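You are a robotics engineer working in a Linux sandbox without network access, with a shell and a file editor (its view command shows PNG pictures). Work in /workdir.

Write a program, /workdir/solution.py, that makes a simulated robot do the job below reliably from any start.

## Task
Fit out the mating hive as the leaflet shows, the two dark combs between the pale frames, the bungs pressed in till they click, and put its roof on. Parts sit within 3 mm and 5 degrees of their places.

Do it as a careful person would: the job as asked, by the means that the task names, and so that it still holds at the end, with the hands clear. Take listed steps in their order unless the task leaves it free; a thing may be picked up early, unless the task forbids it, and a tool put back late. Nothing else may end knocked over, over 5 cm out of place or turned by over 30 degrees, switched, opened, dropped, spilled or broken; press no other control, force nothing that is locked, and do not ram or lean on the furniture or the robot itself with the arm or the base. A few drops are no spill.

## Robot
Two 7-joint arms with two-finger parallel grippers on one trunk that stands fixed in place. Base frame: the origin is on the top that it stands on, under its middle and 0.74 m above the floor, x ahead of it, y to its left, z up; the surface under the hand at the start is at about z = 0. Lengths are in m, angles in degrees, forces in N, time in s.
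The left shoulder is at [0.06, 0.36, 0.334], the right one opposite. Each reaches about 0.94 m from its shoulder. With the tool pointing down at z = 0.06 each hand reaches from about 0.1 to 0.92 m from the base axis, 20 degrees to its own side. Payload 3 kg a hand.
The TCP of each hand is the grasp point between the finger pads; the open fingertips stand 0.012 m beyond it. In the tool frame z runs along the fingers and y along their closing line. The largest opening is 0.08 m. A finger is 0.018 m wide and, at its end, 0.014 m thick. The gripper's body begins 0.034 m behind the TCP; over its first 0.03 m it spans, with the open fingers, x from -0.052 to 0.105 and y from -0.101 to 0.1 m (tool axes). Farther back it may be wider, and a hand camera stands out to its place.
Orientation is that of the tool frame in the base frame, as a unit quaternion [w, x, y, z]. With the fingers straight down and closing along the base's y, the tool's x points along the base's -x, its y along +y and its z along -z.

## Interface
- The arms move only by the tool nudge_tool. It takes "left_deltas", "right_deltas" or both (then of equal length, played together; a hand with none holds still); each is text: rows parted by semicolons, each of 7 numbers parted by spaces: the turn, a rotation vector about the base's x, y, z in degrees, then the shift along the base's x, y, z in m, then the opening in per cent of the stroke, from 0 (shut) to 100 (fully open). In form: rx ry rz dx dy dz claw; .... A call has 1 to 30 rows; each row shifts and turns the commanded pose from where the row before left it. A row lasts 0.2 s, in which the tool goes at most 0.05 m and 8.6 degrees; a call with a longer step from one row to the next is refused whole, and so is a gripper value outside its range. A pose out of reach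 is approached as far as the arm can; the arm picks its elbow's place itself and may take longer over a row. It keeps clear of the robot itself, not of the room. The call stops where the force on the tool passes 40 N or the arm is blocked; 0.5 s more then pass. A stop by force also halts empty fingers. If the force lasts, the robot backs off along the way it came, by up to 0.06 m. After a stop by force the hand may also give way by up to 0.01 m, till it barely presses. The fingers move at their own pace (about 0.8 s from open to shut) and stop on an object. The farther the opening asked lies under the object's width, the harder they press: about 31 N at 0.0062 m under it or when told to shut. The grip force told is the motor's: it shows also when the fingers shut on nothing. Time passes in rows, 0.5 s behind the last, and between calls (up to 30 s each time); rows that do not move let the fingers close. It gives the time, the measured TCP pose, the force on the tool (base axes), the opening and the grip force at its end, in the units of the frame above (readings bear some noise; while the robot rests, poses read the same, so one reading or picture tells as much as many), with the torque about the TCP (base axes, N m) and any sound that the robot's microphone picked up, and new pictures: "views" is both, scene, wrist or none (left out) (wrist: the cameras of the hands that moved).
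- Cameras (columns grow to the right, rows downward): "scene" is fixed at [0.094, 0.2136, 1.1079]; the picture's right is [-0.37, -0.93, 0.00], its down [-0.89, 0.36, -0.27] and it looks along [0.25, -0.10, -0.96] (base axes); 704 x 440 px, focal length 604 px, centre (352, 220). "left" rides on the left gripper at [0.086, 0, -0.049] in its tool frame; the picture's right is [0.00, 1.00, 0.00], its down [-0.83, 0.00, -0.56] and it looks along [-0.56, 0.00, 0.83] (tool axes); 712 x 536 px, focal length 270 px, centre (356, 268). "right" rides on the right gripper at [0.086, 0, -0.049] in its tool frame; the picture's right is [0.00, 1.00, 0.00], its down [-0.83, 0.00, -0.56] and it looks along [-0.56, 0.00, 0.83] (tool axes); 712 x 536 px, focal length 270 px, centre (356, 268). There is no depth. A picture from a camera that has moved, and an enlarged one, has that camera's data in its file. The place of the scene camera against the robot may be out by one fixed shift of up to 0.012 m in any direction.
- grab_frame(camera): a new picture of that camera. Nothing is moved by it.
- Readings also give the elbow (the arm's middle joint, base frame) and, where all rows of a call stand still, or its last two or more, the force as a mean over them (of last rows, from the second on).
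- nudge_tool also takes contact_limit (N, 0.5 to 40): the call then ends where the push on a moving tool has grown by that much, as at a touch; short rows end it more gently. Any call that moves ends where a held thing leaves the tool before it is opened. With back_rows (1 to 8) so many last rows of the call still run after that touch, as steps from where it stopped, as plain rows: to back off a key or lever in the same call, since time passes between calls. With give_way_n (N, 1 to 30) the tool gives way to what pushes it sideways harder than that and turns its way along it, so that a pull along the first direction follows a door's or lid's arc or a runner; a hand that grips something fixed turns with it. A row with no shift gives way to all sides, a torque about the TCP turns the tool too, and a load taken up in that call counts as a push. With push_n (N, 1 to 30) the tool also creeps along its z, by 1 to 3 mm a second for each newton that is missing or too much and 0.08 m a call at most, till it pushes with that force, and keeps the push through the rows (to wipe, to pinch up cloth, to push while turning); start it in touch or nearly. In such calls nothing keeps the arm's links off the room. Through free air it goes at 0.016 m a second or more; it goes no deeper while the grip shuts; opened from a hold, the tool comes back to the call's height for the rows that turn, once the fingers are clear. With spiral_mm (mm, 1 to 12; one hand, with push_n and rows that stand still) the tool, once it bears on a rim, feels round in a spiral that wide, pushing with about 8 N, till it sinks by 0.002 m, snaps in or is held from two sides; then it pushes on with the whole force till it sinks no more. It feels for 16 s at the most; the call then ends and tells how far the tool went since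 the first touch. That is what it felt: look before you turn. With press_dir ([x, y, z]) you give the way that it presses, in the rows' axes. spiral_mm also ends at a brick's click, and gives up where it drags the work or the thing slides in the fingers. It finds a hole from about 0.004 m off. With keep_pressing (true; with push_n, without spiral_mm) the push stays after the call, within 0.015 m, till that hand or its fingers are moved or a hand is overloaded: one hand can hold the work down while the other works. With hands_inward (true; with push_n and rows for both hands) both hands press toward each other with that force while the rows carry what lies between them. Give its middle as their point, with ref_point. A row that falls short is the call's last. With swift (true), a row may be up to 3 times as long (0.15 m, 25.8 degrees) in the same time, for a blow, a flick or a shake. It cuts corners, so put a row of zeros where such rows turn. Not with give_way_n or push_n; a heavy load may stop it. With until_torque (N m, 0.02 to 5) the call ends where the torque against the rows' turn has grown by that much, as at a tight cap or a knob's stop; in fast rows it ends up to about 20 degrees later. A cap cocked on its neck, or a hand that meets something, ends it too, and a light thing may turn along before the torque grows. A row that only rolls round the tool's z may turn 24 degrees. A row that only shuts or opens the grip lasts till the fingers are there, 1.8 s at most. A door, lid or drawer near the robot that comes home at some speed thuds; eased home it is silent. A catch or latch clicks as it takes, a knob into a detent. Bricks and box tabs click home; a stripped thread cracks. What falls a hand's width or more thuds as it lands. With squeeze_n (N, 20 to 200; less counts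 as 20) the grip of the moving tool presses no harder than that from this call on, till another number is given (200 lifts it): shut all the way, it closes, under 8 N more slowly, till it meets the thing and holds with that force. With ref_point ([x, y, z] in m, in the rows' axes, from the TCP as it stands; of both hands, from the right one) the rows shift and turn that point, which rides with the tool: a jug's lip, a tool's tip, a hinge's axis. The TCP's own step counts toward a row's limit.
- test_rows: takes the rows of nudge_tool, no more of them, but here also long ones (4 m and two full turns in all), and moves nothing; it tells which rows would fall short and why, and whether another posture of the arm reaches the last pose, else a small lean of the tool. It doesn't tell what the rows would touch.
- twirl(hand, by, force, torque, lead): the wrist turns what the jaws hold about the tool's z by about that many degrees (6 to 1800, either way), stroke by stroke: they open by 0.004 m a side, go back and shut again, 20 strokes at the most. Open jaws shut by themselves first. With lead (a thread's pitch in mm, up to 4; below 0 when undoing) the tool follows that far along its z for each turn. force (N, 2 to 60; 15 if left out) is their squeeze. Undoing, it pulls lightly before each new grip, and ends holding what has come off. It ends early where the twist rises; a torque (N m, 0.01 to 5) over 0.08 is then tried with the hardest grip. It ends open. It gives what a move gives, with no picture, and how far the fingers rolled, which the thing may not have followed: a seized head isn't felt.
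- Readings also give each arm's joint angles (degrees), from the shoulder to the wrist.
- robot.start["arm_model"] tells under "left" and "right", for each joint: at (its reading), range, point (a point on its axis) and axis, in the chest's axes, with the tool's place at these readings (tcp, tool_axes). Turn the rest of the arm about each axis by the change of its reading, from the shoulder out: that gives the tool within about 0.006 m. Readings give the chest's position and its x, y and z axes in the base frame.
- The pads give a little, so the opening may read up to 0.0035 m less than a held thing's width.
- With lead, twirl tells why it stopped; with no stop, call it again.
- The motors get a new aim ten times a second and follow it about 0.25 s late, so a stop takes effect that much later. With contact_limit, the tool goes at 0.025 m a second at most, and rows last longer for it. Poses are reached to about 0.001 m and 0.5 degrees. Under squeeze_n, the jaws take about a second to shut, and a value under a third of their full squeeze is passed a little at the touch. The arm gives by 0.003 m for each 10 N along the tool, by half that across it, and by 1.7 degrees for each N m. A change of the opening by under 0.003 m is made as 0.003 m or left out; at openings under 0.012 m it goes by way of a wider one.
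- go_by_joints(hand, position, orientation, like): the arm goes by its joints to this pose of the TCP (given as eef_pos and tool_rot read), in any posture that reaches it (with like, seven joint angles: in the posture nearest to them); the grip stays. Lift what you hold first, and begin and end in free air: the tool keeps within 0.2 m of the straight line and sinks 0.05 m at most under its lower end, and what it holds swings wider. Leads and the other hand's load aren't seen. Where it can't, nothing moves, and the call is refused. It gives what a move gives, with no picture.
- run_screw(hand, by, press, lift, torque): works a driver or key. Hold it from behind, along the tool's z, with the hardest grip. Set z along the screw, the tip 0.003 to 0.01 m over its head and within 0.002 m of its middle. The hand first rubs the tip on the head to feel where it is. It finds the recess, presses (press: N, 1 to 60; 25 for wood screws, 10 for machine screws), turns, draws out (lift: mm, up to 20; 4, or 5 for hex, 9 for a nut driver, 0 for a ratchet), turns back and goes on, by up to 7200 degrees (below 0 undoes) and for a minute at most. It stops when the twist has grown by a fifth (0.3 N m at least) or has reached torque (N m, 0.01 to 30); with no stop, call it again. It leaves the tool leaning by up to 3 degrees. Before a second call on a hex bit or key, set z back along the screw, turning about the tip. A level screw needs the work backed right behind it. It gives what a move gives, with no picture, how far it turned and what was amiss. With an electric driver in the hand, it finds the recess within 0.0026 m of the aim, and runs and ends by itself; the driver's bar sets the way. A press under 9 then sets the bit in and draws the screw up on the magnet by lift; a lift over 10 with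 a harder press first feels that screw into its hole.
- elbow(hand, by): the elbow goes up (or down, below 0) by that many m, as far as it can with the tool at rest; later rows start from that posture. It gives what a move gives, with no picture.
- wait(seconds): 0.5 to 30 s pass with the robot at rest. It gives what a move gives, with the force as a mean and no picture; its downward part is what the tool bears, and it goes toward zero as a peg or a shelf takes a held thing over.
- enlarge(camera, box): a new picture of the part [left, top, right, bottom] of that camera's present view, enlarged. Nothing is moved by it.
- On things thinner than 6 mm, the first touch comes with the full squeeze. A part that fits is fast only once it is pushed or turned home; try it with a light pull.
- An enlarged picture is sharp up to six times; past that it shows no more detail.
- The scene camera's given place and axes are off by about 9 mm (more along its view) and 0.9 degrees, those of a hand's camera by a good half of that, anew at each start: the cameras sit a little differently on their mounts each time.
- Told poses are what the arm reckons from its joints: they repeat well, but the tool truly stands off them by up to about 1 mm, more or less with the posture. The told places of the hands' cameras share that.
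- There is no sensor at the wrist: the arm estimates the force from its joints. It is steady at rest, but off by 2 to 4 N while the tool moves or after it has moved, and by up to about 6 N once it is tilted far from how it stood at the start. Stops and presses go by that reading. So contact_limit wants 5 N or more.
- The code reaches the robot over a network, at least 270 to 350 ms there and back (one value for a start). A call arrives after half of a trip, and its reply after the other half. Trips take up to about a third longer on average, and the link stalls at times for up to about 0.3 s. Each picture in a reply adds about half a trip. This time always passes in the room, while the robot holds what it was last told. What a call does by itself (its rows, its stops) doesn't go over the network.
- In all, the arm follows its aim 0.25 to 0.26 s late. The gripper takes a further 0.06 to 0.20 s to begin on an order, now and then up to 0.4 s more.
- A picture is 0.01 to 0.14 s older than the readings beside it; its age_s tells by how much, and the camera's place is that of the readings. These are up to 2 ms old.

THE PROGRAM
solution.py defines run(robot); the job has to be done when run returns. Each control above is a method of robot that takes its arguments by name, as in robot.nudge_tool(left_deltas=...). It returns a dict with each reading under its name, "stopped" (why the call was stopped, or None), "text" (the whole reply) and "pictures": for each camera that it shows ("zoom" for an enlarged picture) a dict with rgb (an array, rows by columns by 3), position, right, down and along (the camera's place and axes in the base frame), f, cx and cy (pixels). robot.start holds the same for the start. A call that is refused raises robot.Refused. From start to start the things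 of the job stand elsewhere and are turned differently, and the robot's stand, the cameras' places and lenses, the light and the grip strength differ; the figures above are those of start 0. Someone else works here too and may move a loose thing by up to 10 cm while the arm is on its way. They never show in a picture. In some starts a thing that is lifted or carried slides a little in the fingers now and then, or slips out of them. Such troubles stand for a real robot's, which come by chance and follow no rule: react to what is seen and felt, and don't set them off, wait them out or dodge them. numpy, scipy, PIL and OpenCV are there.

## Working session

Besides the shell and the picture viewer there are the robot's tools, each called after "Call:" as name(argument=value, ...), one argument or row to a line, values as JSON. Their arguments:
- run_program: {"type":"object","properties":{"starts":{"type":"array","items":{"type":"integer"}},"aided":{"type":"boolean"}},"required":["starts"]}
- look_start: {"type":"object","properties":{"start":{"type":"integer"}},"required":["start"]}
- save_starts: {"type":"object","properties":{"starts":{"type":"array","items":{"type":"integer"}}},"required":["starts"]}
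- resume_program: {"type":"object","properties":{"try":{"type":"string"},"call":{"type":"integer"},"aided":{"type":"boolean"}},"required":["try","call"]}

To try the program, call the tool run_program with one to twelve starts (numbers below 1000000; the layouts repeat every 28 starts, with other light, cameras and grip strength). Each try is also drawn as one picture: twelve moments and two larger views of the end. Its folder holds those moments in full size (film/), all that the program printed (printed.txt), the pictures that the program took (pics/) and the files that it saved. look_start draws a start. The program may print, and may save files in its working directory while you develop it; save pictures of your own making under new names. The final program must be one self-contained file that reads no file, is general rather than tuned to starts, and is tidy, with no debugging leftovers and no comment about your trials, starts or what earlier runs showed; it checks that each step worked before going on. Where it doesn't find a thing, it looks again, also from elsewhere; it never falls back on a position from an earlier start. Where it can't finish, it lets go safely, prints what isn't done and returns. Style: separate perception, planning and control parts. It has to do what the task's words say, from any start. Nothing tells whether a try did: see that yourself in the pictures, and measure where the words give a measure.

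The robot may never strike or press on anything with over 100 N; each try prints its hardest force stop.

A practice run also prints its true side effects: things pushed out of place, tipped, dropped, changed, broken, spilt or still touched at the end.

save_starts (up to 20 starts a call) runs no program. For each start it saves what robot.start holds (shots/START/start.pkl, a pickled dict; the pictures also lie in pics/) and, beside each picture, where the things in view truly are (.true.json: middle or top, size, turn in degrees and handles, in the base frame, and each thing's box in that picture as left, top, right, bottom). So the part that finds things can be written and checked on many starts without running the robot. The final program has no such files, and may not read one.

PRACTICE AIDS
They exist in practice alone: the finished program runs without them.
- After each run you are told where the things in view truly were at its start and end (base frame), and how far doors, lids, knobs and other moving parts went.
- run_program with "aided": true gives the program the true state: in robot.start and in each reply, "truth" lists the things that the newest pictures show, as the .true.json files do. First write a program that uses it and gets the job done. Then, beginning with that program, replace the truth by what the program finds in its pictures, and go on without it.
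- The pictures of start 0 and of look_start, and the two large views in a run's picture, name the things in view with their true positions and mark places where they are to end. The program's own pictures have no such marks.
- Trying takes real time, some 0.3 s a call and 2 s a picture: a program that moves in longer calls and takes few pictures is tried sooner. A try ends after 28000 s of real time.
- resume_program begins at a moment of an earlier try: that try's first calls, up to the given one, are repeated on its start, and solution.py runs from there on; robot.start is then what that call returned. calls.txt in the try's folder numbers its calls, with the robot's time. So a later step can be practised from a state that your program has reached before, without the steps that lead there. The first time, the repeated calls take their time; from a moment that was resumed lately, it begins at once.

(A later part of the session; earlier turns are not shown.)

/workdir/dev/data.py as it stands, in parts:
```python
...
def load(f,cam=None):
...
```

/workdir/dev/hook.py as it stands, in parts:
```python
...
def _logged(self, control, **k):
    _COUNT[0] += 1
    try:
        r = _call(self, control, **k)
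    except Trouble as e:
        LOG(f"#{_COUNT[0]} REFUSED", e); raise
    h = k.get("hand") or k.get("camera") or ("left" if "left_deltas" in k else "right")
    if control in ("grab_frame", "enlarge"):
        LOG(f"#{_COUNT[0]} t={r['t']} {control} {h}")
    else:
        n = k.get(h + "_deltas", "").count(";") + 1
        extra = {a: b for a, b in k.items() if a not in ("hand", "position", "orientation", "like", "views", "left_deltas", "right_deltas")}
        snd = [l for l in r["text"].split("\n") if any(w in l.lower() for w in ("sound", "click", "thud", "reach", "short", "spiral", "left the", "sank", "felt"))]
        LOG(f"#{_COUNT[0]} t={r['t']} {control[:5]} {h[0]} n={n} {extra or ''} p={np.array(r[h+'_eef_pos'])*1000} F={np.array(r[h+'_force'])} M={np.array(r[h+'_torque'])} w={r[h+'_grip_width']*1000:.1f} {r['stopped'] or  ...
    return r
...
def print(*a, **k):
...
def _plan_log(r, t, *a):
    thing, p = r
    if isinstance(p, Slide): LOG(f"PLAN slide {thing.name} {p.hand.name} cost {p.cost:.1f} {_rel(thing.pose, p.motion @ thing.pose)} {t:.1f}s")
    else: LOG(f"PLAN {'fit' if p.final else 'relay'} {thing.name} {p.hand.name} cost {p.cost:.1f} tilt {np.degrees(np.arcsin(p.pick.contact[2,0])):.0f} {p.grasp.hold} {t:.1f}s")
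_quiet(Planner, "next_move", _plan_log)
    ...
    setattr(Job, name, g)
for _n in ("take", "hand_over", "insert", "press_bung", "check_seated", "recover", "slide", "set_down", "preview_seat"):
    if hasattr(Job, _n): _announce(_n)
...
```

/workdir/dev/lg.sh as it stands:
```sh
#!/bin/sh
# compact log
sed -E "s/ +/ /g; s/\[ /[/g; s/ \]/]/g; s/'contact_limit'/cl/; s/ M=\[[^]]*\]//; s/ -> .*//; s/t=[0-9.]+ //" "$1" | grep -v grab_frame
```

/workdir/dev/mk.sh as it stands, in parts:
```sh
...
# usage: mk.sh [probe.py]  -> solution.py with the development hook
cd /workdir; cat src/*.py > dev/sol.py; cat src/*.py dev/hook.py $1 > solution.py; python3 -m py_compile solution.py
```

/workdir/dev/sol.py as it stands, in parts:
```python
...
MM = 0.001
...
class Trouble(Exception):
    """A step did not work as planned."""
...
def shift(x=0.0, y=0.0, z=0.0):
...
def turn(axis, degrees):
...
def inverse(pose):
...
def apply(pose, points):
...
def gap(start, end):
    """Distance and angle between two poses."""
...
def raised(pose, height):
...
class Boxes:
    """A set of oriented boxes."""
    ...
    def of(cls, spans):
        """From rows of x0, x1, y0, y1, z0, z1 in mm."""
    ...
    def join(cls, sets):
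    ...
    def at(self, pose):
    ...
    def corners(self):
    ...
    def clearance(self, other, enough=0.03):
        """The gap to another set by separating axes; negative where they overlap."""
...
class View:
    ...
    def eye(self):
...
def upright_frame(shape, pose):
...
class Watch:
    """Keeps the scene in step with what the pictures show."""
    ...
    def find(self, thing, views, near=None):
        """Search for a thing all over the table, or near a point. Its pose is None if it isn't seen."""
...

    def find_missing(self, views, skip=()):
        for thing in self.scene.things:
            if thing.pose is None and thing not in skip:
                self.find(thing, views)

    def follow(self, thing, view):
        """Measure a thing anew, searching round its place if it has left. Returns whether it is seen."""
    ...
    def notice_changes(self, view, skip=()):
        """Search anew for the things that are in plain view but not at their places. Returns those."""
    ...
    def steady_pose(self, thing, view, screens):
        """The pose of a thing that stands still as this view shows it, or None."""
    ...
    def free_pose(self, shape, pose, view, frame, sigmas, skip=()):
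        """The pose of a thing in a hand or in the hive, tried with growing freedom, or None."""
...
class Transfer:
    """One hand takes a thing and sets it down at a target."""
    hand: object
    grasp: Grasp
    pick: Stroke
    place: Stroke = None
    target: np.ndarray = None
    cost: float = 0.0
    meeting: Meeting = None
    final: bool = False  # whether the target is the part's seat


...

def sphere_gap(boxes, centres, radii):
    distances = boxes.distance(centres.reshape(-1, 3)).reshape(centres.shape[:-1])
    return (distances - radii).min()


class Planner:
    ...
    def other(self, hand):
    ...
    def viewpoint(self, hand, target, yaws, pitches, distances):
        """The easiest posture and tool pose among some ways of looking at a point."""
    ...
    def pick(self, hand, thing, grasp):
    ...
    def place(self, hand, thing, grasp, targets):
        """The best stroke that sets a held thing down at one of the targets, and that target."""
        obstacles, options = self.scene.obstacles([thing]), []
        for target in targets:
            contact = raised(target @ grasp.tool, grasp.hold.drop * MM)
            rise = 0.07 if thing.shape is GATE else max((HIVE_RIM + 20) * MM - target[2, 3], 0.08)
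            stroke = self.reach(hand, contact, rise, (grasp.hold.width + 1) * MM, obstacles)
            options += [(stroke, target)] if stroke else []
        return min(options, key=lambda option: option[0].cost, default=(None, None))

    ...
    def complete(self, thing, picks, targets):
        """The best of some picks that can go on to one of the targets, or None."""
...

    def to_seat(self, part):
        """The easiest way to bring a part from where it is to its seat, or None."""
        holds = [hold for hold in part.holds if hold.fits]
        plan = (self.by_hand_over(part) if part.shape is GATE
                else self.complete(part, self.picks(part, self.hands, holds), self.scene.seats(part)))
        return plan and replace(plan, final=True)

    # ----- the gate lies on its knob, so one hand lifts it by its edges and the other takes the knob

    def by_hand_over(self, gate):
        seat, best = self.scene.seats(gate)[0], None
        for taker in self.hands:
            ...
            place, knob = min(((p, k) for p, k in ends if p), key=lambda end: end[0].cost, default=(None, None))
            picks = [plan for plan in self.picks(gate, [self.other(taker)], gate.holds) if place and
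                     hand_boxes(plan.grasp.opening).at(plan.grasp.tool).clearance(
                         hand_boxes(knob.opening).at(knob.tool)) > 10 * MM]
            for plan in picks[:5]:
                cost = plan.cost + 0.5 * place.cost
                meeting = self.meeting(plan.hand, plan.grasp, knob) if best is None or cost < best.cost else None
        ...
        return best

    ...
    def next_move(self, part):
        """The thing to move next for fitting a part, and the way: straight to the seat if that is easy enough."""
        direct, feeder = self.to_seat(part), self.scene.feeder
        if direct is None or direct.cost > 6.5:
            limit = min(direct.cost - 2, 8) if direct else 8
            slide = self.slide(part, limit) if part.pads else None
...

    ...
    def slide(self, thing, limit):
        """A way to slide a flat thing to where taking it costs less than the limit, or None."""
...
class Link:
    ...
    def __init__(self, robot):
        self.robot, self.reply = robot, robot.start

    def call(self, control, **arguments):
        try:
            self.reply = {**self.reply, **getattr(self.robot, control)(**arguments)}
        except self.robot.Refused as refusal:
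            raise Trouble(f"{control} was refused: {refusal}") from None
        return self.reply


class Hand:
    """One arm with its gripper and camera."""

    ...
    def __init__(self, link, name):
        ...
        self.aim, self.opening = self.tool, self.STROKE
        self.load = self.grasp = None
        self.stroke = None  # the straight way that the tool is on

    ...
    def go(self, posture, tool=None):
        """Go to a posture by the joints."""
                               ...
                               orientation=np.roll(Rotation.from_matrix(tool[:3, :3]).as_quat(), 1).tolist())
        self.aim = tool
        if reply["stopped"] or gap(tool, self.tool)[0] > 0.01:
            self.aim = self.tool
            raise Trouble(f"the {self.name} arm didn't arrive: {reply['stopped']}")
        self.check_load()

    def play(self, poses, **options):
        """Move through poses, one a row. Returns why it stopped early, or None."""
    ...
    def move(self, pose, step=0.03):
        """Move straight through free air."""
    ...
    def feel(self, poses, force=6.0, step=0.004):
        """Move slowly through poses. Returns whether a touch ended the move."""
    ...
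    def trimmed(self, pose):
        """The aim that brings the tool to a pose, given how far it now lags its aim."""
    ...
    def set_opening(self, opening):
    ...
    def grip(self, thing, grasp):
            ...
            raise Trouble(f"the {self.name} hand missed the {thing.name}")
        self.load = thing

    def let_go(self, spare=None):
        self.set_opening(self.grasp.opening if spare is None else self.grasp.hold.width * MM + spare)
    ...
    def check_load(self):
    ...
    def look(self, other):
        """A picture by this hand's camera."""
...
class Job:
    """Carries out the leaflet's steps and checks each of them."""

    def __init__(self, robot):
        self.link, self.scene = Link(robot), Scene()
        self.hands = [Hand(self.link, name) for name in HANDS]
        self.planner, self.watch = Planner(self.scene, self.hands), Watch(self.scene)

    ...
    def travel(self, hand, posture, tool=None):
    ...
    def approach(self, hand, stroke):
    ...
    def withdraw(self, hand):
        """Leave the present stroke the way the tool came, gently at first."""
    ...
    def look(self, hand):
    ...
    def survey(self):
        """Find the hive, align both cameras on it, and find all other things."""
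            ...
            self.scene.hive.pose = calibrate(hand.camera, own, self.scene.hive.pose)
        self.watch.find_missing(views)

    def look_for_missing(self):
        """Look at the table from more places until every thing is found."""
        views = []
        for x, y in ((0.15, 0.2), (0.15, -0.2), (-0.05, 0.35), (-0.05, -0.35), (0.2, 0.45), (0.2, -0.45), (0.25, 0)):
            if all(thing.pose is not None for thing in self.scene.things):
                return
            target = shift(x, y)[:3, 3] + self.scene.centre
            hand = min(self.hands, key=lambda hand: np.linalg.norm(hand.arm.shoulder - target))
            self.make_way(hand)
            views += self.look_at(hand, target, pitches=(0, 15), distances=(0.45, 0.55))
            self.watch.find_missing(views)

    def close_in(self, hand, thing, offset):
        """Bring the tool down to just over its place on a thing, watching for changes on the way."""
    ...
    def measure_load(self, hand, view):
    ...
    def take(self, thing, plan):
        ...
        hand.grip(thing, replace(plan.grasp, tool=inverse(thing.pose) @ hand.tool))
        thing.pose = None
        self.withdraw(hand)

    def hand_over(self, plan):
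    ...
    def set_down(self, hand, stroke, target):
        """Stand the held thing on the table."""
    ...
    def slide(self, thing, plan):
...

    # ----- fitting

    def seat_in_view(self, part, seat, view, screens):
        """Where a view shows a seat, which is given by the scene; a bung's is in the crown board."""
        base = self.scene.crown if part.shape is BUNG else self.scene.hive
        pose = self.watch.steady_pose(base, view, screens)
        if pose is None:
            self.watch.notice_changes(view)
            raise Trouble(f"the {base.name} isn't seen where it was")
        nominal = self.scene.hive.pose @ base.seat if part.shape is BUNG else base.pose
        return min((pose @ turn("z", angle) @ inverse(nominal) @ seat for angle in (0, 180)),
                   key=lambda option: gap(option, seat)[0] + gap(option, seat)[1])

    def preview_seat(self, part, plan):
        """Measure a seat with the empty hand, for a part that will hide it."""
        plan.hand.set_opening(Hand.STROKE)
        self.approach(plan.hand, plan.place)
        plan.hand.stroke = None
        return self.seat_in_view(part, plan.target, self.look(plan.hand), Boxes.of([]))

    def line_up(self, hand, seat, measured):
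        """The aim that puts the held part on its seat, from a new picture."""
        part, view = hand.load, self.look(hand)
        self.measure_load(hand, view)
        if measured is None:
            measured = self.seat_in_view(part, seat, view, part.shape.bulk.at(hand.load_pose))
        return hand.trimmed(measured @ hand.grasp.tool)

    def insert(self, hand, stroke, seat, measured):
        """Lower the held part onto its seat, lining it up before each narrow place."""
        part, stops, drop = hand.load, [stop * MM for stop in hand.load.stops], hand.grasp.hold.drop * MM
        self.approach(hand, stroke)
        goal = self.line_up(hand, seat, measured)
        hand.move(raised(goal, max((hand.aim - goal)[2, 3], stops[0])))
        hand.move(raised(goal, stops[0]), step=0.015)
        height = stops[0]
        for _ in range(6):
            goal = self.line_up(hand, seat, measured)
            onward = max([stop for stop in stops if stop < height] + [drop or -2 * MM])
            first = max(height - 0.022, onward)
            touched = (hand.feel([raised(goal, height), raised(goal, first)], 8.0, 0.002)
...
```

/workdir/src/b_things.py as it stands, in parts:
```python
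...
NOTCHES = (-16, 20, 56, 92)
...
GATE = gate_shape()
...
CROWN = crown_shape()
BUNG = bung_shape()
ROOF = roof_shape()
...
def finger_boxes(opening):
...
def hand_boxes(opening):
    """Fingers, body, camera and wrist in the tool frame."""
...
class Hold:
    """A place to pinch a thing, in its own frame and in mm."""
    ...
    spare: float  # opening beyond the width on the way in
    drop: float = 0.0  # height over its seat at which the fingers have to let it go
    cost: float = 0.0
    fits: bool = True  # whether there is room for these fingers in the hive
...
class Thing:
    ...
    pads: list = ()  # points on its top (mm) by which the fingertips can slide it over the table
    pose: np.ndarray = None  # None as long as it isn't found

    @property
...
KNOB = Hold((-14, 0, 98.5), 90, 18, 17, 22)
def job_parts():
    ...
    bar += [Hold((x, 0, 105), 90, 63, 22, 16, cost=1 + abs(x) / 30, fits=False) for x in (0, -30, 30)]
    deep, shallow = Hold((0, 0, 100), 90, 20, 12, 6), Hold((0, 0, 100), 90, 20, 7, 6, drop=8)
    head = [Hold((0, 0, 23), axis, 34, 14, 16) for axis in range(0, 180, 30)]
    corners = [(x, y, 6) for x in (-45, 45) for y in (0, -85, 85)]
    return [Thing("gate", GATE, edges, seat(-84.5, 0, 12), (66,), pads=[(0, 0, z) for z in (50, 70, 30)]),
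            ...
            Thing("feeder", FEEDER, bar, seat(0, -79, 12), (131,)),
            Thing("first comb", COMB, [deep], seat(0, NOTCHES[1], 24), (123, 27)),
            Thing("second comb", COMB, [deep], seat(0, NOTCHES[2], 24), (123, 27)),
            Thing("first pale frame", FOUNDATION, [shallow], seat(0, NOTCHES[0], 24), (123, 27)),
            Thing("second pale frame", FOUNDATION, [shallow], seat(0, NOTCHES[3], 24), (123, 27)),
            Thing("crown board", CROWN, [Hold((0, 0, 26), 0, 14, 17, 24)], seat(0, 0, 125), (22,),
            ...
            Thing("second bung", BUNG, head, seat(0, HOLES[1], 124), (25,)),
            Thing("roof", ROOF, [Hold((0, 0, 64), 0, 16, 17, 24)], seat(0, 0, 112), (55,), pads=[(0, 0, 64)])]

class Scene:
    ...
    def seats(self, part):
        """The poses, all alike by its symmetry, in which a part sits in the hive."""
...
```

```bash
cd /workdir
python3 - <<'EOF'
def sub(p, pairs):
    s=open(p).read()
    for a,b in pairs:
        assert s.count(a)==1, (p,a,s.count(a))
        s=s.replace(a,b)
    open(p,'w').write(s)
sub('src/b_things.py',[
("    drop: float = 0.0  # height over its seat at which the fingers have to let it go\n",""),
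("""    pose: np.ndarray = None  # None as long as it isn't found
""","""    finger_floor: float = 0.0  # the height in the hive (mm) under which there is no room for the fingers beside it
    pose: np.ndarray = None  # None while it is in a hand or isn't found
"""),
("""    deep, shallow = Hold((0, 0, 100), 90, 20, 12, 6), Hold((0, 0, 100), 90, 20, 7, 6, drop=8)
    head = [Hold((0, 0, 23), axis, 34, 14, 16) for axis in range(0, 180, 30)]
""","""    top_bar = [Hold((0, 0, 100), 90, 20, 12, 6), Hold((0, 0, 100), 90, 20, 7, 4, cost=3)]
    head = [Hold((0, 0, 23), axis, 34, 13.5, 16) for axis in range(0, 180, 30)]
"""),
("""COMB, [deep], seat(0, NOTCHES[1]""","""COMB, top_bar, seat(0, NOTCHES[1]"""),
("""COMB, [deep], seat(0, NOTCHES[2]""","""COMB, top_bar, seat(0, NOTCHES[2]"""),
("""[shallow], seat(0, NOTCHES[0], 24), (123, 27))""","""top_bar, seat(0, NOTCHES[0], 24), (123, 28), finger_floor=126)"""),
("""[shallow], seat(0, NOTCHES[3], 24), (123, 27))""","""top_bar, seat(0, NOTCHES[3], 24), (123, 28), finger_floor=126)"""),
("seat(0, 0, 112), (55,)","seat(0, 0, 121), (40,)"),
])
sub('src/f_planner.py',[
("""def sphere_gap(""",'''def release_height(part, grasp):
    """How far over its seat the fingers have to let a part go."""
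    tips = finger_boxes(grasp.opening).at(part.seat @ grasp.tool).corners()[:, 2].min()
    return max(part.finger_floor * MM - tips, 0.0)


def sphere_gap('''),
("raised(target @ grasp.tool, grasp.hold.drop * MM)","raised(target @ grasp.tool, release_height(thing, grasp))"),
("""    def to_seat(self, part):
        \"\"\"The easiest way to bring a part from where it is to its seat, or None.\"\"\"
        holds = [hold for hold in part.holds if hold.fits]
        plan = (self.by_hand_over(part) if part.shape is GATE
                else self.complete(part, self.picks(part, self.hands, holds), self.scene.seats(part)))
        return plan and replace(plan, final=True)
""","""    def to_seat(self, part):
        \"\"\"The easiest way to bring a part from where it is, maybe in a hand, to its seat, or None.\"\"\"
        picks = ([Transfer(hand, hand.grasp) for hand in self.hands if hand.load is part]
                 or self.picks(part, self.hands, [hold for hold in part.holds if hold.fits]))
        by_edges = part.shape is GATE and picks and picks[0].grasp.hold is not KNOB
        plan = self.by_hand_over(part, picks) if by_edges else self.complete(part, picks, self.scene.seats(part))
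        return plan and replace(plan, final=True)
"""),
("    pick: Stroke\n","    pick: Stroke = None  # None if the hand has it already\n"),
("def by_hand_over(self, gate):","def by_hand_over(self, gate, picks):"),
("""            picks = [plan for plan in self.picks(gate, [self.other(taker)], gate.holds) if place and
                     hand_boxes(plan.grasp.opening).at(plan.grasp.tool).clearance(
                         hand_boxes(knob.opening).at(knob.tool)) > 10 * MM]
            for plan in picks[:5]:
""","""            apart = [plan for plan in picks if place and plan.hand is not taker and
                     hand_boxes(plan.grasp.opening).at(plan.grasp.tool).clearance(
                         hand_boxes(knob.opening).at(knob.tool)) > (10 if plan.pick else 3) * MM]
            for plan in apart[:5]:
"""),
("""        if direct is None or direct.cost > 6.5:
""","""        if part.pose is not None and (direct is None or direct.cost > 6.5):
"""),
])
sub('src/g_control.py',[
("""        self.robot, self.reply = robot, robot.start

    def call(self, control, **arguments):
        try:
            self.reply = {**self.reply, **getattr(self.robot, control)(**arguments)}
        except self.robot.Refused as refusal:
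            raise Trouble(f"{control} was refused: {refusal}") from None
        return self.reply
""","""        self.robot, self.reply = robot, robot.start
        self.clicks = 0

    def call(self, control, **arguments):
        try:
            reply = getattr(self.robot, control)(**arguments)
        except self.robot.Refused as refusal:
            raise Trouble(f"{control} was refused: {refusal}") from None
        self.clicks += any(sound in str(reply.get("heard")) for sound in ("click", "snap"))
        self.reply = {**self.reply, **reply}
        return self.reply
"""),
("""        self.load = self.grasp = None
""","""        self.load = self.grasp = self.origin = None  # what it holds, how, and where that lay
"""),
("""        self.aim = tool
        if reply["stopped"] or gap(tool, self.tool)[0] > 0.01:
            self.aim = self.tool
            raise Trouble(f"the {self.name} arm didn't arrive: {reply['stopped']}")
        self.check_load()
""","""        arrived = not reply["stopped"] and gap(tool, self.tool)[0] < 0.01
        self.aim = tool if arrived else self.tool
        self.check_load()
        if not arrived:
            raise Trouble(f"the {self.name} arm didn't arrive: {reply['stopped']}")
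"""),
("""        self.load = thing

""","""        self.load, self.origin, thing.pose = thing, thing.pose, None

"""),
])
s=open('src/h_job.py').read()
a=s.index("    # ----- fitting")
s=s[:a]+'''    # ----- fitting

    def seat_in_view(self, part, seat, view, screens):
        """Where a view shows a seat, which is given by the scene; a bung's is in the crown board."""
        base = self.scene.crown if part.shape is BUNG else self.scene.hive
        pose = self.watch.steady_pose(base, view, screens)
        if pose is None:
            self.watch.notice_changes(view)
            raise Trouble(f"the {base.name} isn't seen where it was")
        nominal = self.scene.hive.pose @ base.seat if part.shape is BUNG else base.pose
        return min((pose @ turn("z", angle) @ inverse(nominal) @ seat for angle in (0, 180)),
                   key=lambda option: gap(option, seat)[0] + gap(option, seat)[1])

    def preview_seat(self, part, plan):
        """Measure a seat with the empty hand, for a part that will hide it."""
        plan.hand.set_opening(Hand.STROKE)
        self.approach(plan.hand, plan.place)
        plan.hand.stroke = None
        return self.seat_in_view(part, plan.target, self.look(plan.hand), Boxes.of([]))

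    def line_up(self, hand, seat, measured):
        """The aim that puts the held part on its seat, from a new picture."""
        part, view = hand.load, self.look(hand)
        self.measure_load(hand, view)
        if measured is None:
            measured = self.seat_in_view(part, seat, view, part.shape.bulk.at(hand.load_pose))
        return hand.trimmed(measured @ hand.grasp.tool)

    def insert(self, hand, stroke, seat, measured):
        """Lower the held part onto its seat, lining it up before each narrow place and after each snag."""
        part, stops = hand.load, [stop * MM for stop in hand.load.stops]
        self.approach(hand, stroke)
        goal = self.line_up(hand, seat, measured)
        hand.move(raised(goal, max((hand.aim - goal)[2, 3], stops[0])))
        hand.move(raised(goal, stops[0]), step=0.015)
        height, snags, offset = stops[0], list(self.OFFSETS), np.eye(4)
        while snags:
            goal, drop = offset @ self.line_up(hand, seat, measured), release_height(part, hand.grasp)
            onward = max([stop for stop in stops if stop < height] + [drop or -2 * MM])
            first = max(height - 0.022, onward)
            touched = (hand.feel([raised(goal, height), raised(goal, first)], 8.0, 0.002)
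                       or first > onward and hand.feel([raised(goal, onward)], 8.0))
            left = (hand.tool - goal)[2, 3]
            if left < drop + (4 if part.shape is BUNG else 2.2) * MM:
                return
            height = onward
            if touched or onward not in stops:
                height = min(stop for stop in stops + [max(left + 0.006, stops[0])] if stop > left)
                offset = shift(*seat[:3, :2] @ snags.pop(0) * MM)
            hand.move(raised(hand.aim, height - (hand.aim - goal)[2, 3]), step=0.008)
        raise Trouble(f"the {part.name} doesn't go in")

    def press_home(self, hand, clicks):
        """Push down, harder each time, until a new click is heard. Returns whether it is."""
        for force in (24.0, 38.0):
            if self.link.clicks == clicks:
                hand.feel([raised(hand.tool, -(5 + 0.35 * force) * MM)], force, 1.5 * MM)
        return self.link.clicks > clicks

    def press_with_fingertips(self, hand, bung, clicks):
        """Press on a bung that stands in its hole."""
        top = apply(bung.pose, bung.shape.middle * 2)
        hand.move(shift(*top - hand.aim[:3, 3] + [0, 0, 0.03]) @ hand.aim)
        hand.set_opening(0.0)
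        hand.feel([raised(hand.aim, -0.022)])
        if not self.press_home(hand, clicks):
            raise Trouble(f"the {bung.name} doesn't click")

    def shake_down(self, hand, seat):
        """Nudge a frame to and fro between the opened fingers, in case it has landed beside its notches."""
        ways = [shift(*seat[:3, 1] * across * MM) @ hand.aim for across in (-1.5, 1.5, -2.3, 2.3, 0)]
        hand.play([pose for pose in ways for _ in range(2)])

    def sits_right(self, hand, part, seat, measured):
        """Measure a part that has been let go, and compare that with its seat."""
        view = self.look(hand)
        seat = self.seat_in_view(part, seat, view, Boxes.of([])) if part.shape is not ROOF else measured
        pose = self.watch.free_pose(part.shape, part.pose, view, upright_frame(part.shape, part.pose),
                                    [(1.5, 1.5, 1.5, 1, 1, 1), *Watch.LOOSE], [part])
        if pose is None:
            return None
        part.pose = pose
        return bool(np.linalg.norm(part.middle - apply(seat, part.shape.middle)) < 3 * MM and gap(seat, pose)[1] < 5)

    def fit(self, part, plan):
        measured = self.preview_seat(part, plan) if part.shape in (CROWN, ROOF) else None
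        if plan.pick:
            self.take(part, plan)
        hand, clicks = self.hand_over(plan) if plan.meeting else plan.hand, self.link.clicks
        self.insert(hand, plan.place, plan.target, measured)
        pressed = part.shape is not BUNG or self.press_home(hand, clicks)
        drop = release_height(part, hand.grasp)
        part.pose = raised(hand.load_pose, -drop)
        hand.let_go(2.5 * MM)
        if drop:
            self.shake_down(hand, plan.target)
        if not pressed:
            self.press_with_fingertips(hand, part, clicks)
        self.withdraw(hand)
        hand.set_opening(Hand.STROKE)
        verdict = self.sits_right(hand, part, plan.target, measured)
        if not verdict:
            self.travel(hand, *self.planner.viewpoint(hand, part.middle, range(0, 360, 45), (0, 15), (0.28, 0.35)))
            verdict = self.sits_right(hand, part, plan.target, measured)
        if not verdict:
            part.pose = None if verdict is None else part.pose
            raise Trouble(f"the {part.name} doesn't sit right")
        self.scene.fitted.append(part)

    # ----- the job

    def put_back(self, hand):
        """Set the held thing down where it lay."""
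        stroke, target = self.planner.place(hand, hand.load, hand.grasp, [hand.origin])
        if stroke is None:
            raise Trouble(f"there is no way to put the {hand.load.name} back")
        self.set_down(hand, stroke, target)

    def do_step(self, part):
        """Fit one part, planning anew after each trouble."""
        tries_in_hand = 0
        for _ in range(12):
            try:
                for hand in self.hands:
                    self.withdraw(hand)
                holder = next((hand for hand in self.hands if hand.load), None)
                tries_in_hand = tries_in_hand + 1 if holder else 0
                if holder and holder.origin is not None and (holder.load is not part or part.shape in (CROWN, ROOF)
                                                             or tries_in_hand > 3):
                    self.put_back(holder)
                self.look_for_missing()
                if part in self.missing():
                    raise Trouble(f"the {part.name} isn't found")
                thing, plan = self.planner.next_move(part)
                if isinstance(plan, Slide):
                    self.slide(thing, plan)
                elif plan.final:
                    return self.fit(part, plan)
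                else:
                    self.take(thing, plan)
                    self.set_down(plan.hand, plan.place, plan.target)
            except Trouble as trouble:
                print(f"{part.name}: {trouble}")
        raise Trouble(f"the {part.name} could not be fitted")

    def stand_clear(self):
        """Empty both hands and take them to their rests."""
        for action, hand in itertools.product((self.withdraw, self.put_back, self.make_way), self.hands):
            try:
                if action != self.put_back or hand.load and hand.origin is not None:
                    action(hand)
            except Trouble as trouble:
                print(f"{hand.name} hand: {trouble}")

    def run(self):
        try:
            self.survey()
            for part in self.scene.parts:
                if part not in self.scene.fitted:
                    self.do_step(part)
        except Trouble as trouble:
            print(f"Stopped: {trouble}.")
        if self.scene.centre is not None:
            self.stand_clear()
        undone = [part.name for part in self.scene.parts if part not in self.scene.fitted]
        print(f"Not done: {', '.join(undone)}." if undone else "The hive is fitted out.")


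def run(robot):
    Job(robot).run()
'''
open('src/h_job.py','w').write(s)
sub('src/h_job.py',[
('''checks each of them."""

''','''checks each of them."""

    # Where to aim (mm from the measured seat) after each time that a part has caught on an edge.
    OFFSETS = ((0, 0), (0, 0.8), (0, -0.8), (1, 0), (-1, 0), (0, 1.6), (0, -1.6), (2, 0), (-2, 0), (0, 0))

'''),
('''    def look_for_missing(self):
''','''    def missing(self):
        return [thing for thing in self.scene.things
                if thing.pose is None and thing not in [hand.load for hand in self.hands]]

    def look_for_missing(self):
'''),
("            if all(thing.pose is not None for thing in self.scene.things):\n","            if not self.missing():\n"),
("""            hand = min(self.hands, key=lambda hand: np.linalg.norm(hand.arm.shoulder - target))
""","""            hand = min(self.hands, key=lambda hand: np.linalg.norm(hand.arm.shoulder - target) + bool(hand.load))
"""),
("""distances=(0.45, 0.55))
            self.watch.find_missing(views)
""","""distances=(0.45, 0.55))
            for thing in self.missing() if views else ():
                self.watch.find(thing, views)
"""),
("""        self.watch.find_missing(views)

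    def missing""","""        for thing in self.missing():
            self.watch.find(thing, views)

    def missing"""),
("        thing.pose = None\n        self.withdraw(hand)\n","        self.withdraw(hand)\n"),
])
sub('src/d_detect.py',[('''    def find_missing(self, views, skip=()):
        for thing in self.scene.things:
            if thing.pose is None and thing not in skip:
                self.find(thing, views)

''','')])
sub('dev/hook.py',[("tilt {np.degrees(np.arcsin(p.pick.contact[2,0])):.0f} {p.grasp.hold}","tilt {np.degrees(np.arcsin(p.place.contact[2,0])):.0f} {'' if p.pick else 'FROM HAND'} {list(vars(p.grasp.hold).values())[:5]}"),
('"press_bung", "check_seated", "recover"','"press_home", "press_with_fingertips", "sits_right", "put_back", "stand_clear"'),
('("sound", "click",','("heard", "click",'),
("{r['stopped'] or ''} {snd or ''}","{(r['stopped'] or '').replace('the force on the tool changed by as much as was asked','TOUCH').split('; the commanded')[0]} {[l for l in snd if l != r['stopped']] or ''}")])
EOF
grep -n "find_missing\|\.drop" src/*.py dev/*.py | grep -v "dev/sol.py"; sh dev/mk.sh; sed -n 1,60p dev/plan.py
```

```text
import sys; sys.path.insert(0,'/workdir/dev')
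from dv import *
START=pickle.load(open('/workdir/shots/0/start.pkl','rb'))
def truth_of(s):
    T={}
    for c in ['scene','left','right']:
        for t in json.load(open(f'/workdir/shots/{s%28}/pics/000_{c}.true.json'))['things']: T[(t['name'],tuple(t['centre']))]=t
    return list(T.values())
def true_pose(t):
    n,c,yaw=t['name'],np.array(t['centre']),t['yaw']
    if n=='mating hive': return shift(c[0],c[1],0)@turn('z',yaw+90)@shift(.0175,0,0)
    if n=='entrance gate': return shift(*c)@turn('z',yaw+90)@turn('y',-t['tilt'] if t['tilt']<85 else 90)@shift(0.01,0,-.05)
    if n=='leaflet': return shift(c[0],c[1],0)@turn('z',yaw+90)@shift(-.0965,0,0)@turn('y',33)
    return shift(c[0],c[1],t['foot_top_z'][0])@turn('z',yaw+90)
NAMES={'mating hive':['hive'],'frame rack':['rack'],'leaflet':['leaflet'],'entrance gate':['gate'],'queen excluder':['excluder'],'syrup feeder':['feeder'],'comb frame':['first comb','second comb'],'foundation frame':['first pale frame','second pale frame'],'crown board':['crown board'],'cork bung':['first bung','second bung'],'hive roof':['roof']}
def true_scene(tr):
    sc=Scene(); by={t.name:t for t in sc.things}; used={}
    for t in sorted(tr,key=lambda t:t['centre'][1]):
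        k=used.get(t['name'],0); used[t['name']]=k+1
        if k<len(NAMES[t['name']]): by[NAMES[t['name']][k]].pose=true_pose(t)
    if sc.hive.pose is not None: sc.centre=sc.hive.pose[:3,3]
    return sc
class FakeHand:
    def __init__(s,name):
        s.name=name; s.arm=Arm(START['arm_model'][name],np.array(START['chest position'])); s.joints=np.array(START[name+'_joint angles']); s.side=np.sign(s.arm.shoulder[1]); s.width=.08; s.load=None; s.body=hand_boxes(.08); s.mount=inverse(toolpose(START,name))@camera_pose(START['pictures'][name])
def tilt_of(T): return np.degrees(np.arcsin(T[2,0]))
def full_scene(s):
    tr=truth_of(s)
    if s==5: tr.append(dict(name='mating hive',centre=[.258,-0.1,.069],yaw=-90))
    if s==14: tr.append(dict(name='entrance gate',centre=[.158,.175,.004],yaw=-45,tilt=76))
    return true_scene(tr)
def desc(t): return f"{t.hand.name[0]} {t.cost:.1f} t{round(tilt_of(t.pick.contact))}"+(f" m{t.meeting.arrive.cost+t.meeting.leave.cost:.1f}" if t.meeting else '')
if __name__=='__main__':
  for s in map(int,sys.argv[1:]):
    sc=full_scene(s); hands=[FakeHand(h) for h in HANDS]; P=Planner(sc,hands); out=[]; t0=time.time()
    for p in sc.parts:
        if p.pose is not None:
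          for k in range(3):
            t=P.to_seat(p); c=t.cost if t else np.inf; n=p.name.split()[-1][:4]
            if c<6.5: break
            lim=min(c-2,8); sl=P.slide(p,lim) if p.pads else None
            if sl: out.append(f"{n}({c:.1f}) slide {sl.hand.name[0]} {sl.cost:.1f} t{round(tilt_of(sl.stroke.contact))} {((sl.motion@p.pose-p.pose)[:2,3]*1e3).round()} {heading(sl.motion[:,0]):.0f}"); p.pose=sl.motion@p.pose; continue
            f=sc.parts[2]; r=P.relay(f,p,lim if p is f else 8) if p is f or (p.shape is GATE and not t) else None
            if r: out.append(f"{n}({c:.1f}) relay {desc(r)} {r.target[:2,3]}"); f.pose=r.target; continue
            break
          if c>4 or k or p.shape is GATE: out.append(n+' '+(desc(t) if t else 'NONE'))
        p.pose=sc.seats(p)[0]
    print(s,f'{time.time()-t0:.0f}s',' | '.join(out),flush=True)
```

```bash
cd /workdir && cd dev && python3 plan.py 0 3 5 2>&1 | tail -5
```

```text
0 550s gate NONE | bung l 5.0 t15
3 6s gate r 3.4 t0 m1.9 | boar r 6.2 t38
5 11s gate r 2.2 t0 m3.9 | feed(8.9) relay l 7.6 t38 [0.4 0.5] | feed l 2.2 t0 | boar(inf) slide r 3.9 t25 [  70. -121.] 0 | boar r 3.3 t30 | roof(inf) slide r 0.9 t0 [  0. -75.] 0 | roof r 1.5 t15
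```

Call:
run_program(
  starts=[28,29,33,44],
)

```text
start 28: the simulator could not run this start; take another

start 29: the program ran to its end; ended at 235 s after 114 calls; force stops 0; side effects: none; picture: runs/019_start29/film.png
truly, at the start (base frame, m): foundation frame middle [0.479, 0.619, 0.058], turned -74.0 degrees; comb frame middle [0.502, 0.542, 0.058], turned -74.0 degrees; comb frame middle [0.513, 0.504, 0.058], turned -74.0 degrees; foundation frame middle [0.49, 0.58, 0.058], turned -74.0 degrees; queen excluder middle [0.524, 0.465, 0.064], turned -74.0 degrees; entrance gate middle [0.509, 0.287, 0.004], turned 102.0 degrees; syrup feeder middle [0.321, 0.399, 0.053], turned -88.0 degrees; crown board middle [0.203, -0.086, 0.013], turned -69.0 degrees; hive roof middle [0.511, -0.089, 0.032], turned -97.0 degrees; cork bung middle [0.279, 0.493, 0.012], turned -20.0 degrees; cork bung middle [0.268, 0.596, 0.012], turned -8.0 degrees; leaflet middle [0.737, 0.215, 0.133], turned -90.0 degrees; frame rack middle [0.507, 0.523, 0.014], turned -74.0 degrees; mating hive middle [0.307, 0.2, 0.069], turned -90.0 degrees
truly, at the end (base frame, m): foundation frame middle [0.479, 0.619, 0.058], turned -74.0 degrees; comb frame middle [0.502, 0.542, 0.058], turned -74.0 degrees; comb frame middle [0.513, 0.504, 0.058], turned -74.0 degrees; foundation frame middle [0.49, 0.58, 0.058], turned -74.0 degrees; queen excluder middle [0.524, 0.465, 0.064], turned -74.0 degrees; entrance gate middle [0.509, 0.287, 0.004], turned 102.0 degrees; syrup feeder middle [0.321, 0.399, 0.053], turned -88.0 degrees; crown board middle [0.203, -0.086, 0.013], turned -69.0 degrees; hive roof middle [0.511, -0.089, 0.032], turned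 -97.0 degrees; cork bung middle [0.279, 0.493, 0.012], turned -20.0 degrees; cork bung middle [0.268, 0.596, 0.012], turned -8.0 degrees; frame rack middle [0.507, 0.523, 0.014], turned -74.0 degrees
gate: the gate is not where it was
gate: the gate is not where it was
gate: the gate is not where it was
gate: the gate is not where it was
gate: the gate is not where it was
gate: the gate is not where it was
gate: the gate is not where it was
gate: the gate is not where it was
gate: the gate is not where it was
gate: the gate is not where it was
gate: the gate is not where it was
gate: the gate is not where it was
Stopped: the gate could not be fitted.
Not done: gate, excluder, feeder, first comb, second comb, first pale frame, second pale frame, crown board, first bung, second bung, roof.

start 33: the program ran to its end; ended at 548 s after 271 calls; force stops 1, the hardest at 40 N; side effects: mh gate is still touched; picture: runs/019_start33/film.png
truly, at the start (base frame, m): foundation frame middle [0.465, 0.316, 0.058], turned -101.0 degrees; comb frame middle [0.45, 0.238, 0.058], turned -101.0 degrees; comb frame middle [0.443, 0.199, 0.058], turned -101.0 degrees; foundation frame middle [0.458, 0.277, 0.058], turned -101.0 degrees; queen excluder middle [0.435, 0.159, 0.064], turned -101.0 degrees; entrance gate middle [0.49, -0.001, 0.004], turned -168.0 degrees; crown board middle [0.232, -0.41, 0.013], turned -108.0 degrees; hive roof middle [0.464, -0.205, 0.032], turned -90.0 degrees; cork bung middle [0.219, 0.235, 0.012], turned 18.0 degrees; cork bung middle [0.282, 0.231, 0.012], turned -95.0 degrees; leaflet middle [0.674, -0.097, 0.133], turned -89.0 degrees; frame rack middle [0.446, 0.218, 0.014], turned -101.0 degrees; mating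 hive middle [0.258, -0.1, 0.069], turned -90.0 degrees
truly, at the end (base frame, m): foundation frame middle [0.465, 0.316, 0.058], turned -101.0 degrees; comb frame middle [0.45, 0.238, 0.058], turned -101.0 degrees; comb frame middle [0.443, 0.199, 0.058], turned -101.0 degrees; foundation frame middle [0.458, 0.277, 0.058], turned -101.0 degrees; queen excluder middle [0.435, 0.159, 0.064], turned -101.0 degrees; entrance gate middle [0.387, 0.361, 0.394], turned -91.0 degrees; syrup feeder middle [0.109, 0.121, 0.053], turned 156.0 degrees; crown board middle [0.232, -0.41, 0.013], turned -108.0 degrees; hive roof middle [0.464, -0.205, 0.032], turned -90.0 degrees; cork bung middle [0.219, 0.235, 0.012], turned 18.0 degrees; cork bung middle [0.282, 0.231, 0.012], turned -95.0 degrees; frame rack middle [0.446, 0.218, 0.014], turned -101.0 degrees
gate: the gate slipped out of the left hand
gate: the gate isn't found
gate: the gate isn't found
gate: the gate isn't found
gate: the gate isn't found
gate: the gate isn't found
gate: the gate isn't found
gate: the gate isn't found
gate: the gate isn't found
gate: the gate isn't found
gate: the gate isn't found
gate: the gate isn't found
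Stopped: the gate could not be fitted.
Not done: gate, excluder, feeder, first comb, second comb, first pale frame, second pale frame, crown board, first bung, second bung, roof.

start 44: the program ran to its end; ended at 267 s after 118 calls; force stops 0; side effects: none; picture: runs/019_start44/film.png
truly, at the start (base frame, m): foundation frame middle [0.547, 0.427, 0.058], turned -110.0 degrees; comb frame middle [0.52, 0.352, 0.058], turned -110.0 degrees; comb frame middle [0.506, 0.315, 0.058], turned -110.0 degrees; foundation frame middle [0.533, 0.39, 0.058], turned -110.0 degrees; queen excluder middle [0.493, 0.277, 0.064], turned -110.0 degrees; entrance gate middle [0.469, -0.018, 0.012], turned -13.0 degrees; syrup feeder middle [0.548, -0.038, 0.053], turned 170.0 degrees; crown board middle [0.269, -0.227, 0.013], turned 0.0 degrees; hive roof middle [0.511, -0.348, 0.032], turned -90.0 degrees; cork bung middle [0.373, 0.231, 0.012], turned -69.0 degrees; leaflet middle [0.734, 0.0, 0.133], turned -90.0 degrees; frame rack middle [0.513, 0.333, 0.014], turned -110.0 degrees; mating hive middle [0.308, 0.0, 0.069], turned -90.0 degrees
truly, at the end (base frame, m): foundation frame middle [0.547, 0.427, 0.058], turned -110.0 degrees; comb frame middle [0.52, 0.352, 0.058], turned -110.0 degrees; comb frame middle [0.506, 0.315, 0.058], turned -110.0 degrees; foundation frame middle [0.533, 0.39, 0.058], turned -110.0 degrees; queen excluder middle [0.493, 0.277, 0.064], turned -110.0 degrees; entrance gate middle [0.469, -0.018, 0.012], turned -13.0 degrees; syrup feeder middle [0.6, 0.602, 0.053], turned -90.0 degrees; crown board middle [0.269, -0.227, 0.013], turned 0.0 degrees; hive roof middle [0.511, -0.348, 0.032], turned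 -90.0 degrees; cork bung middle [0.373, 0.231, 0.012], turned -69.0 degrees; cork bung middle [0.264, 0.353, 0.012], turned -93.0 degrees; frame rack middle [0.513, 0.333, 0.014], turned -110.0 degrees
gate: the gate is not where it was
gate: the gate is not where it was
gate: the gate is not where it was
gate: the gate is not where it was
gate: the gate is not where it was
gate: the gate is not where it was
gate: the gate is not where it was
gate: the gate is not where it was
gate: the gate is not where it was
gate: the gate is not where it was
gate: the gate is not where it was
Stopped: the gate could not be fitted.
Not done: gate, excluder, feeder, first comb, second comb, first pale frame, second pale frame, crown board, first bung, second bung, roof.
```

```bash
cd /workdir; ls -la --time-style=full-iso runs/ | tail -6; for s in 29 33 44 28; do ls -la --time-style=full-iso runs/019_start$s/ 2>/dev/null | awk '{print $7,$9}' | sed -E 's/\.[0-9]+ / /' | sort | sed -n '1,2p;$p'; done; sh dev/lg.sh runs/019_start29/log.txt | cut -c1-200 | awk '/calib/,0' | head -60
```

```text
drwxr-xr-x  4 agent agent 4096 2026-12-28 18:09:42.531375414 +0000 017_start3
drwxr-xr-x  4 agent agent 4096 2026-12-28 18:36:52.271444154 +0000 018_start3
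drwxr-xr-x  4 agent agent 4096 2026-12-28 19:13:13.987536175 +0000 019_start28
drwxr-xr-x  4 agent agent 4096 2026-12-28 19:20:04.387553485 +0000 019_start29
drwxr-xr-x  4 agent agent 4096 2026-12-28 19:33:42.875588008 +0000 019_start33
drwxr-xr-x  4 agent agent 4096 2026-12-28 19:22:05.023558573 +0000 019_start44
 
00:00:00 calls.txt
19:20:04 film
 
00:00:00 calls.txt
19:33:42 film
 
00:00:00 calls.txt
19:22:05 .
 
19:11:21 ..
21:08:30 printed.txt
 calib [324.3 200.5 0.] [0. 0. -0.09] [-5.43 2.75 -0.32 2.56 -3.33 -13.35]
#14 go_by l n=1 p=[379.4 657.4 414.5] F=[1.2 0.8 -2.] w=79.9 
#15 go_by r n=1 p=[366.2 110.6 398.9] F=[-2.4 -1.4 1.7] w=79.9 
#17 go_by r n=1 p=[309. 33.7 458.5] F=[-0.5 -1.7 0.7] w=79.9 
#19 go_by r n=1 p=[323.3 200.7 334.9] F=[-0.8 -2.2 1.4] w=79.9 
#21 go_by r n=1 p=[574.8 21.5 361.7] F=[0. -2. 1.5] w=79.9 
 calib [325. 200.1 -0.] [0. 0. -0.02] [-0.91 -1.62 -2.52 -2.91 5.41 -1.63]
 best LEAFLET sup=0.85 col=0.86 n=495 [642.9 215.1 2.3] [0.26 33.21 0.2] 1.3s
 best ROOF sup=0.93 col=0.90 n=1948 [510.1 -88.8 -1.6] [-0.02 0.33 172.98] 1.1s
 best EXCLUDER sup=0.84 col=0.81 n=1435 [524.5 466. 8.] [0.13 -0.06 16.41] 0.6s
 best COMB sup=0.86 col=0.75 n=1436 [513. 504. 8.4] [0.12 0. 16.37] 0.6s
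 best COMB sup=0.82 col=0.60 n=970 [501.8 542.3 8.5] [0.06 -0.05 16.41] 0.3s
 best FOUNDATION sup=0.68 col=0.73 n=1012 [479.1 619.5 7.6] [0.01 -0.02 16.62] 4.3s
 best FOUNDATION sup=0.77 col=0.75 n=809 [490.5 580.9 8.1] [0.04 -0.04 16.4] 2.8s
 best RACK sup=0.92 col=0.89 n=1516 [507.6 522.9 0.2] [0.02 0.01 16.33] 1.8s
 best CROWN sup=0.93 col=0.92 n=2265 [202.5 -85.5 1.7] [-0.02 0.08 21.11] 0.9s
 best FEEDER sup=0.95 col=0.63 n=2130 [320.5 399.9 0.2] [0.07 0.05 1.82] 2.7s
 best BUNG sup=0.96 col=0.88 n=201 [279. 493.4 -0.1] [-0.03 -0.01 15.] 0.3s
 best BUNG sup=0.98 col=0.80 n=288 [268.2 596. 0.1] [-0.03 0. 17.48] 0.3s
 best GATE sup=0.99 col=0.90 n=1387 [458.7 275.7 2.7] [-0.56 -75.87 -167.03] 2.0s
==== gate (after call 22)
PLAN slide gate left cost 0.9 d=[-5.36 20.24 21.49] r=[0. 0. 0.] 5.5s
STEP slide
#23 nudge l n=1 p=[380.2 657.7 414.1] F=[0.1 -0.4 -1.4] w=59.8 
#24 go_by r n=1 p=[380.7 -359.4 413.8] F=[-2.8 -0.9 0.] w=79.9 
#25 go_by l n=1 p=[506.1 286. 148.2] F=[0.4 0.5 -0.4] w=59.8 
 fit GATE s=3 sup=0.94 n=146 d=[-0.31 0. 0.62] r=[-0.16 0.07 -0.05]
 best GATE sup=0.42 col=0.46 n=141 [511.2 321.8 1.7] [-0.01 -75.86 106.39] 0.3s
PRINT gate: the gate is not where it was
#27 nudge l n=1 p=[506. 286.2 148.1] F=[0.3 0.5 -0.4] w=59.8 
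#28 nudge l n=1 p=[506.1 286.2 148.2] F=[0.4 0.6 -0.4] w=59.8 
#29 go_by l n=1 p=[525.9 461.9 456.3] F=[-1. 0.6 -0.1] w=59.8 
 best GATE sup=0.74 col=0.46 n=162 [555.7 286.4 2.] [-0.04 -75.91 -0.83] 0.5s
#31 go_by l n=1 p=[548.4 5.6 455.7] F=[1.5 0.3 0.] w=59.8 
 best GATE sup=0.54 col=0.55 n=361 [474.7 281.1 3.2] [-0.07 -75.89 -169.09] 0.7s
#33 go_by l n=1 p=[272.5 634.7 456.6] F=[-0.1 0.3 0.] w=59.8 
 best GATE sup=0.52 col=0.55 n=378 [474.4 281. 3.2] [-0.06 -75.89 -169.16] 1.3s
#35 go_by l n=1 p=[380.1 657.8 414.3] F=[-0.8 -0.5 0.2] w=59.8 
#36 go_by r n=1 p=[314.7 -141. 361.5] F=[0.8 -2.3 0.6] w=79.9 
 best GATE sup=0.70 col=0.61 n=491 [465.5 278.3 2.9] [-0.11 -75.87 -167.8] 1.2s
PLAN slide gate left cost 0.8 d=[-2.24 28.55 8.95] r=[0. 0. 0.] 7.7s
STEP slide
#38 nudge l n=1 p=[380.2 657.6 414.2] F=[1.1 -1.2 0.8] w=59.8 
#39 go_by r n=1 p=[380.2 -360. 413.7] F=[-0.7 -1.7 1.2] w=79.9 
#40 go_by l n=1 p=[512.5 288.5 148.9] F=[0.6 -0.5 -0.1] w=59.8 
 fit GATE s=3 sup=0.96 n=146 d=[1.41 0.77 -6.49] r=[0.14 0.11 0.03]
 best GATE sup=0.42 col=0.46 n=141 [524.9 258.2 1.8] [-0.03 -75.87 -80.25] 0.2s
PRINT gate: the gate is not where it was
#42 nudge l n=1 p=[512.6 288.7 149.1] F=[0.5 -0.5 -0.1] w=59.8 
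#43 nudge l n=1 p=[512.6 288.7 149.1] F=[0.5 -0.6 0.] w=59.8 
#44 go_by l n=1 p=[526.5 462. 456.3] F=[0.1 0. 1.4] w=59.8 
 best GATE sup=0.77 col=0.48 n=162 [556.9 285.9 2.] [-0.02 -75.9 -1.1] 0.3s
PLAN fit gate left cost 2.6 tilt -4 [(0, 0, 50), 90, 60, 12, 20] 1.5s
STEP take
#46 nudge l n=1 p=[526.7 461.8 456.1] F=[1.3 -0.5 0.4] w=79.9 
#47 go_by l n=1 p=[508.4 286.2 269.9] F=[0.8 0.1 -0.2] w=79.9 
 fit GATE s=3 sup=0.22 n=106 d=[-0.13 1.47 0.57] r=[0.36 0. 0.09]
 best GATE sup=0.60 col=0.59 n=106 [550. 295.3 1.9] [-0.03 -75.9 12.38] 0.2s
PRINT gate: the gate is not where it was
#49 nudge l n=1 p=[508.5 286.5 270.4] F=[0.8 0. -0.2] w=79.9 
```

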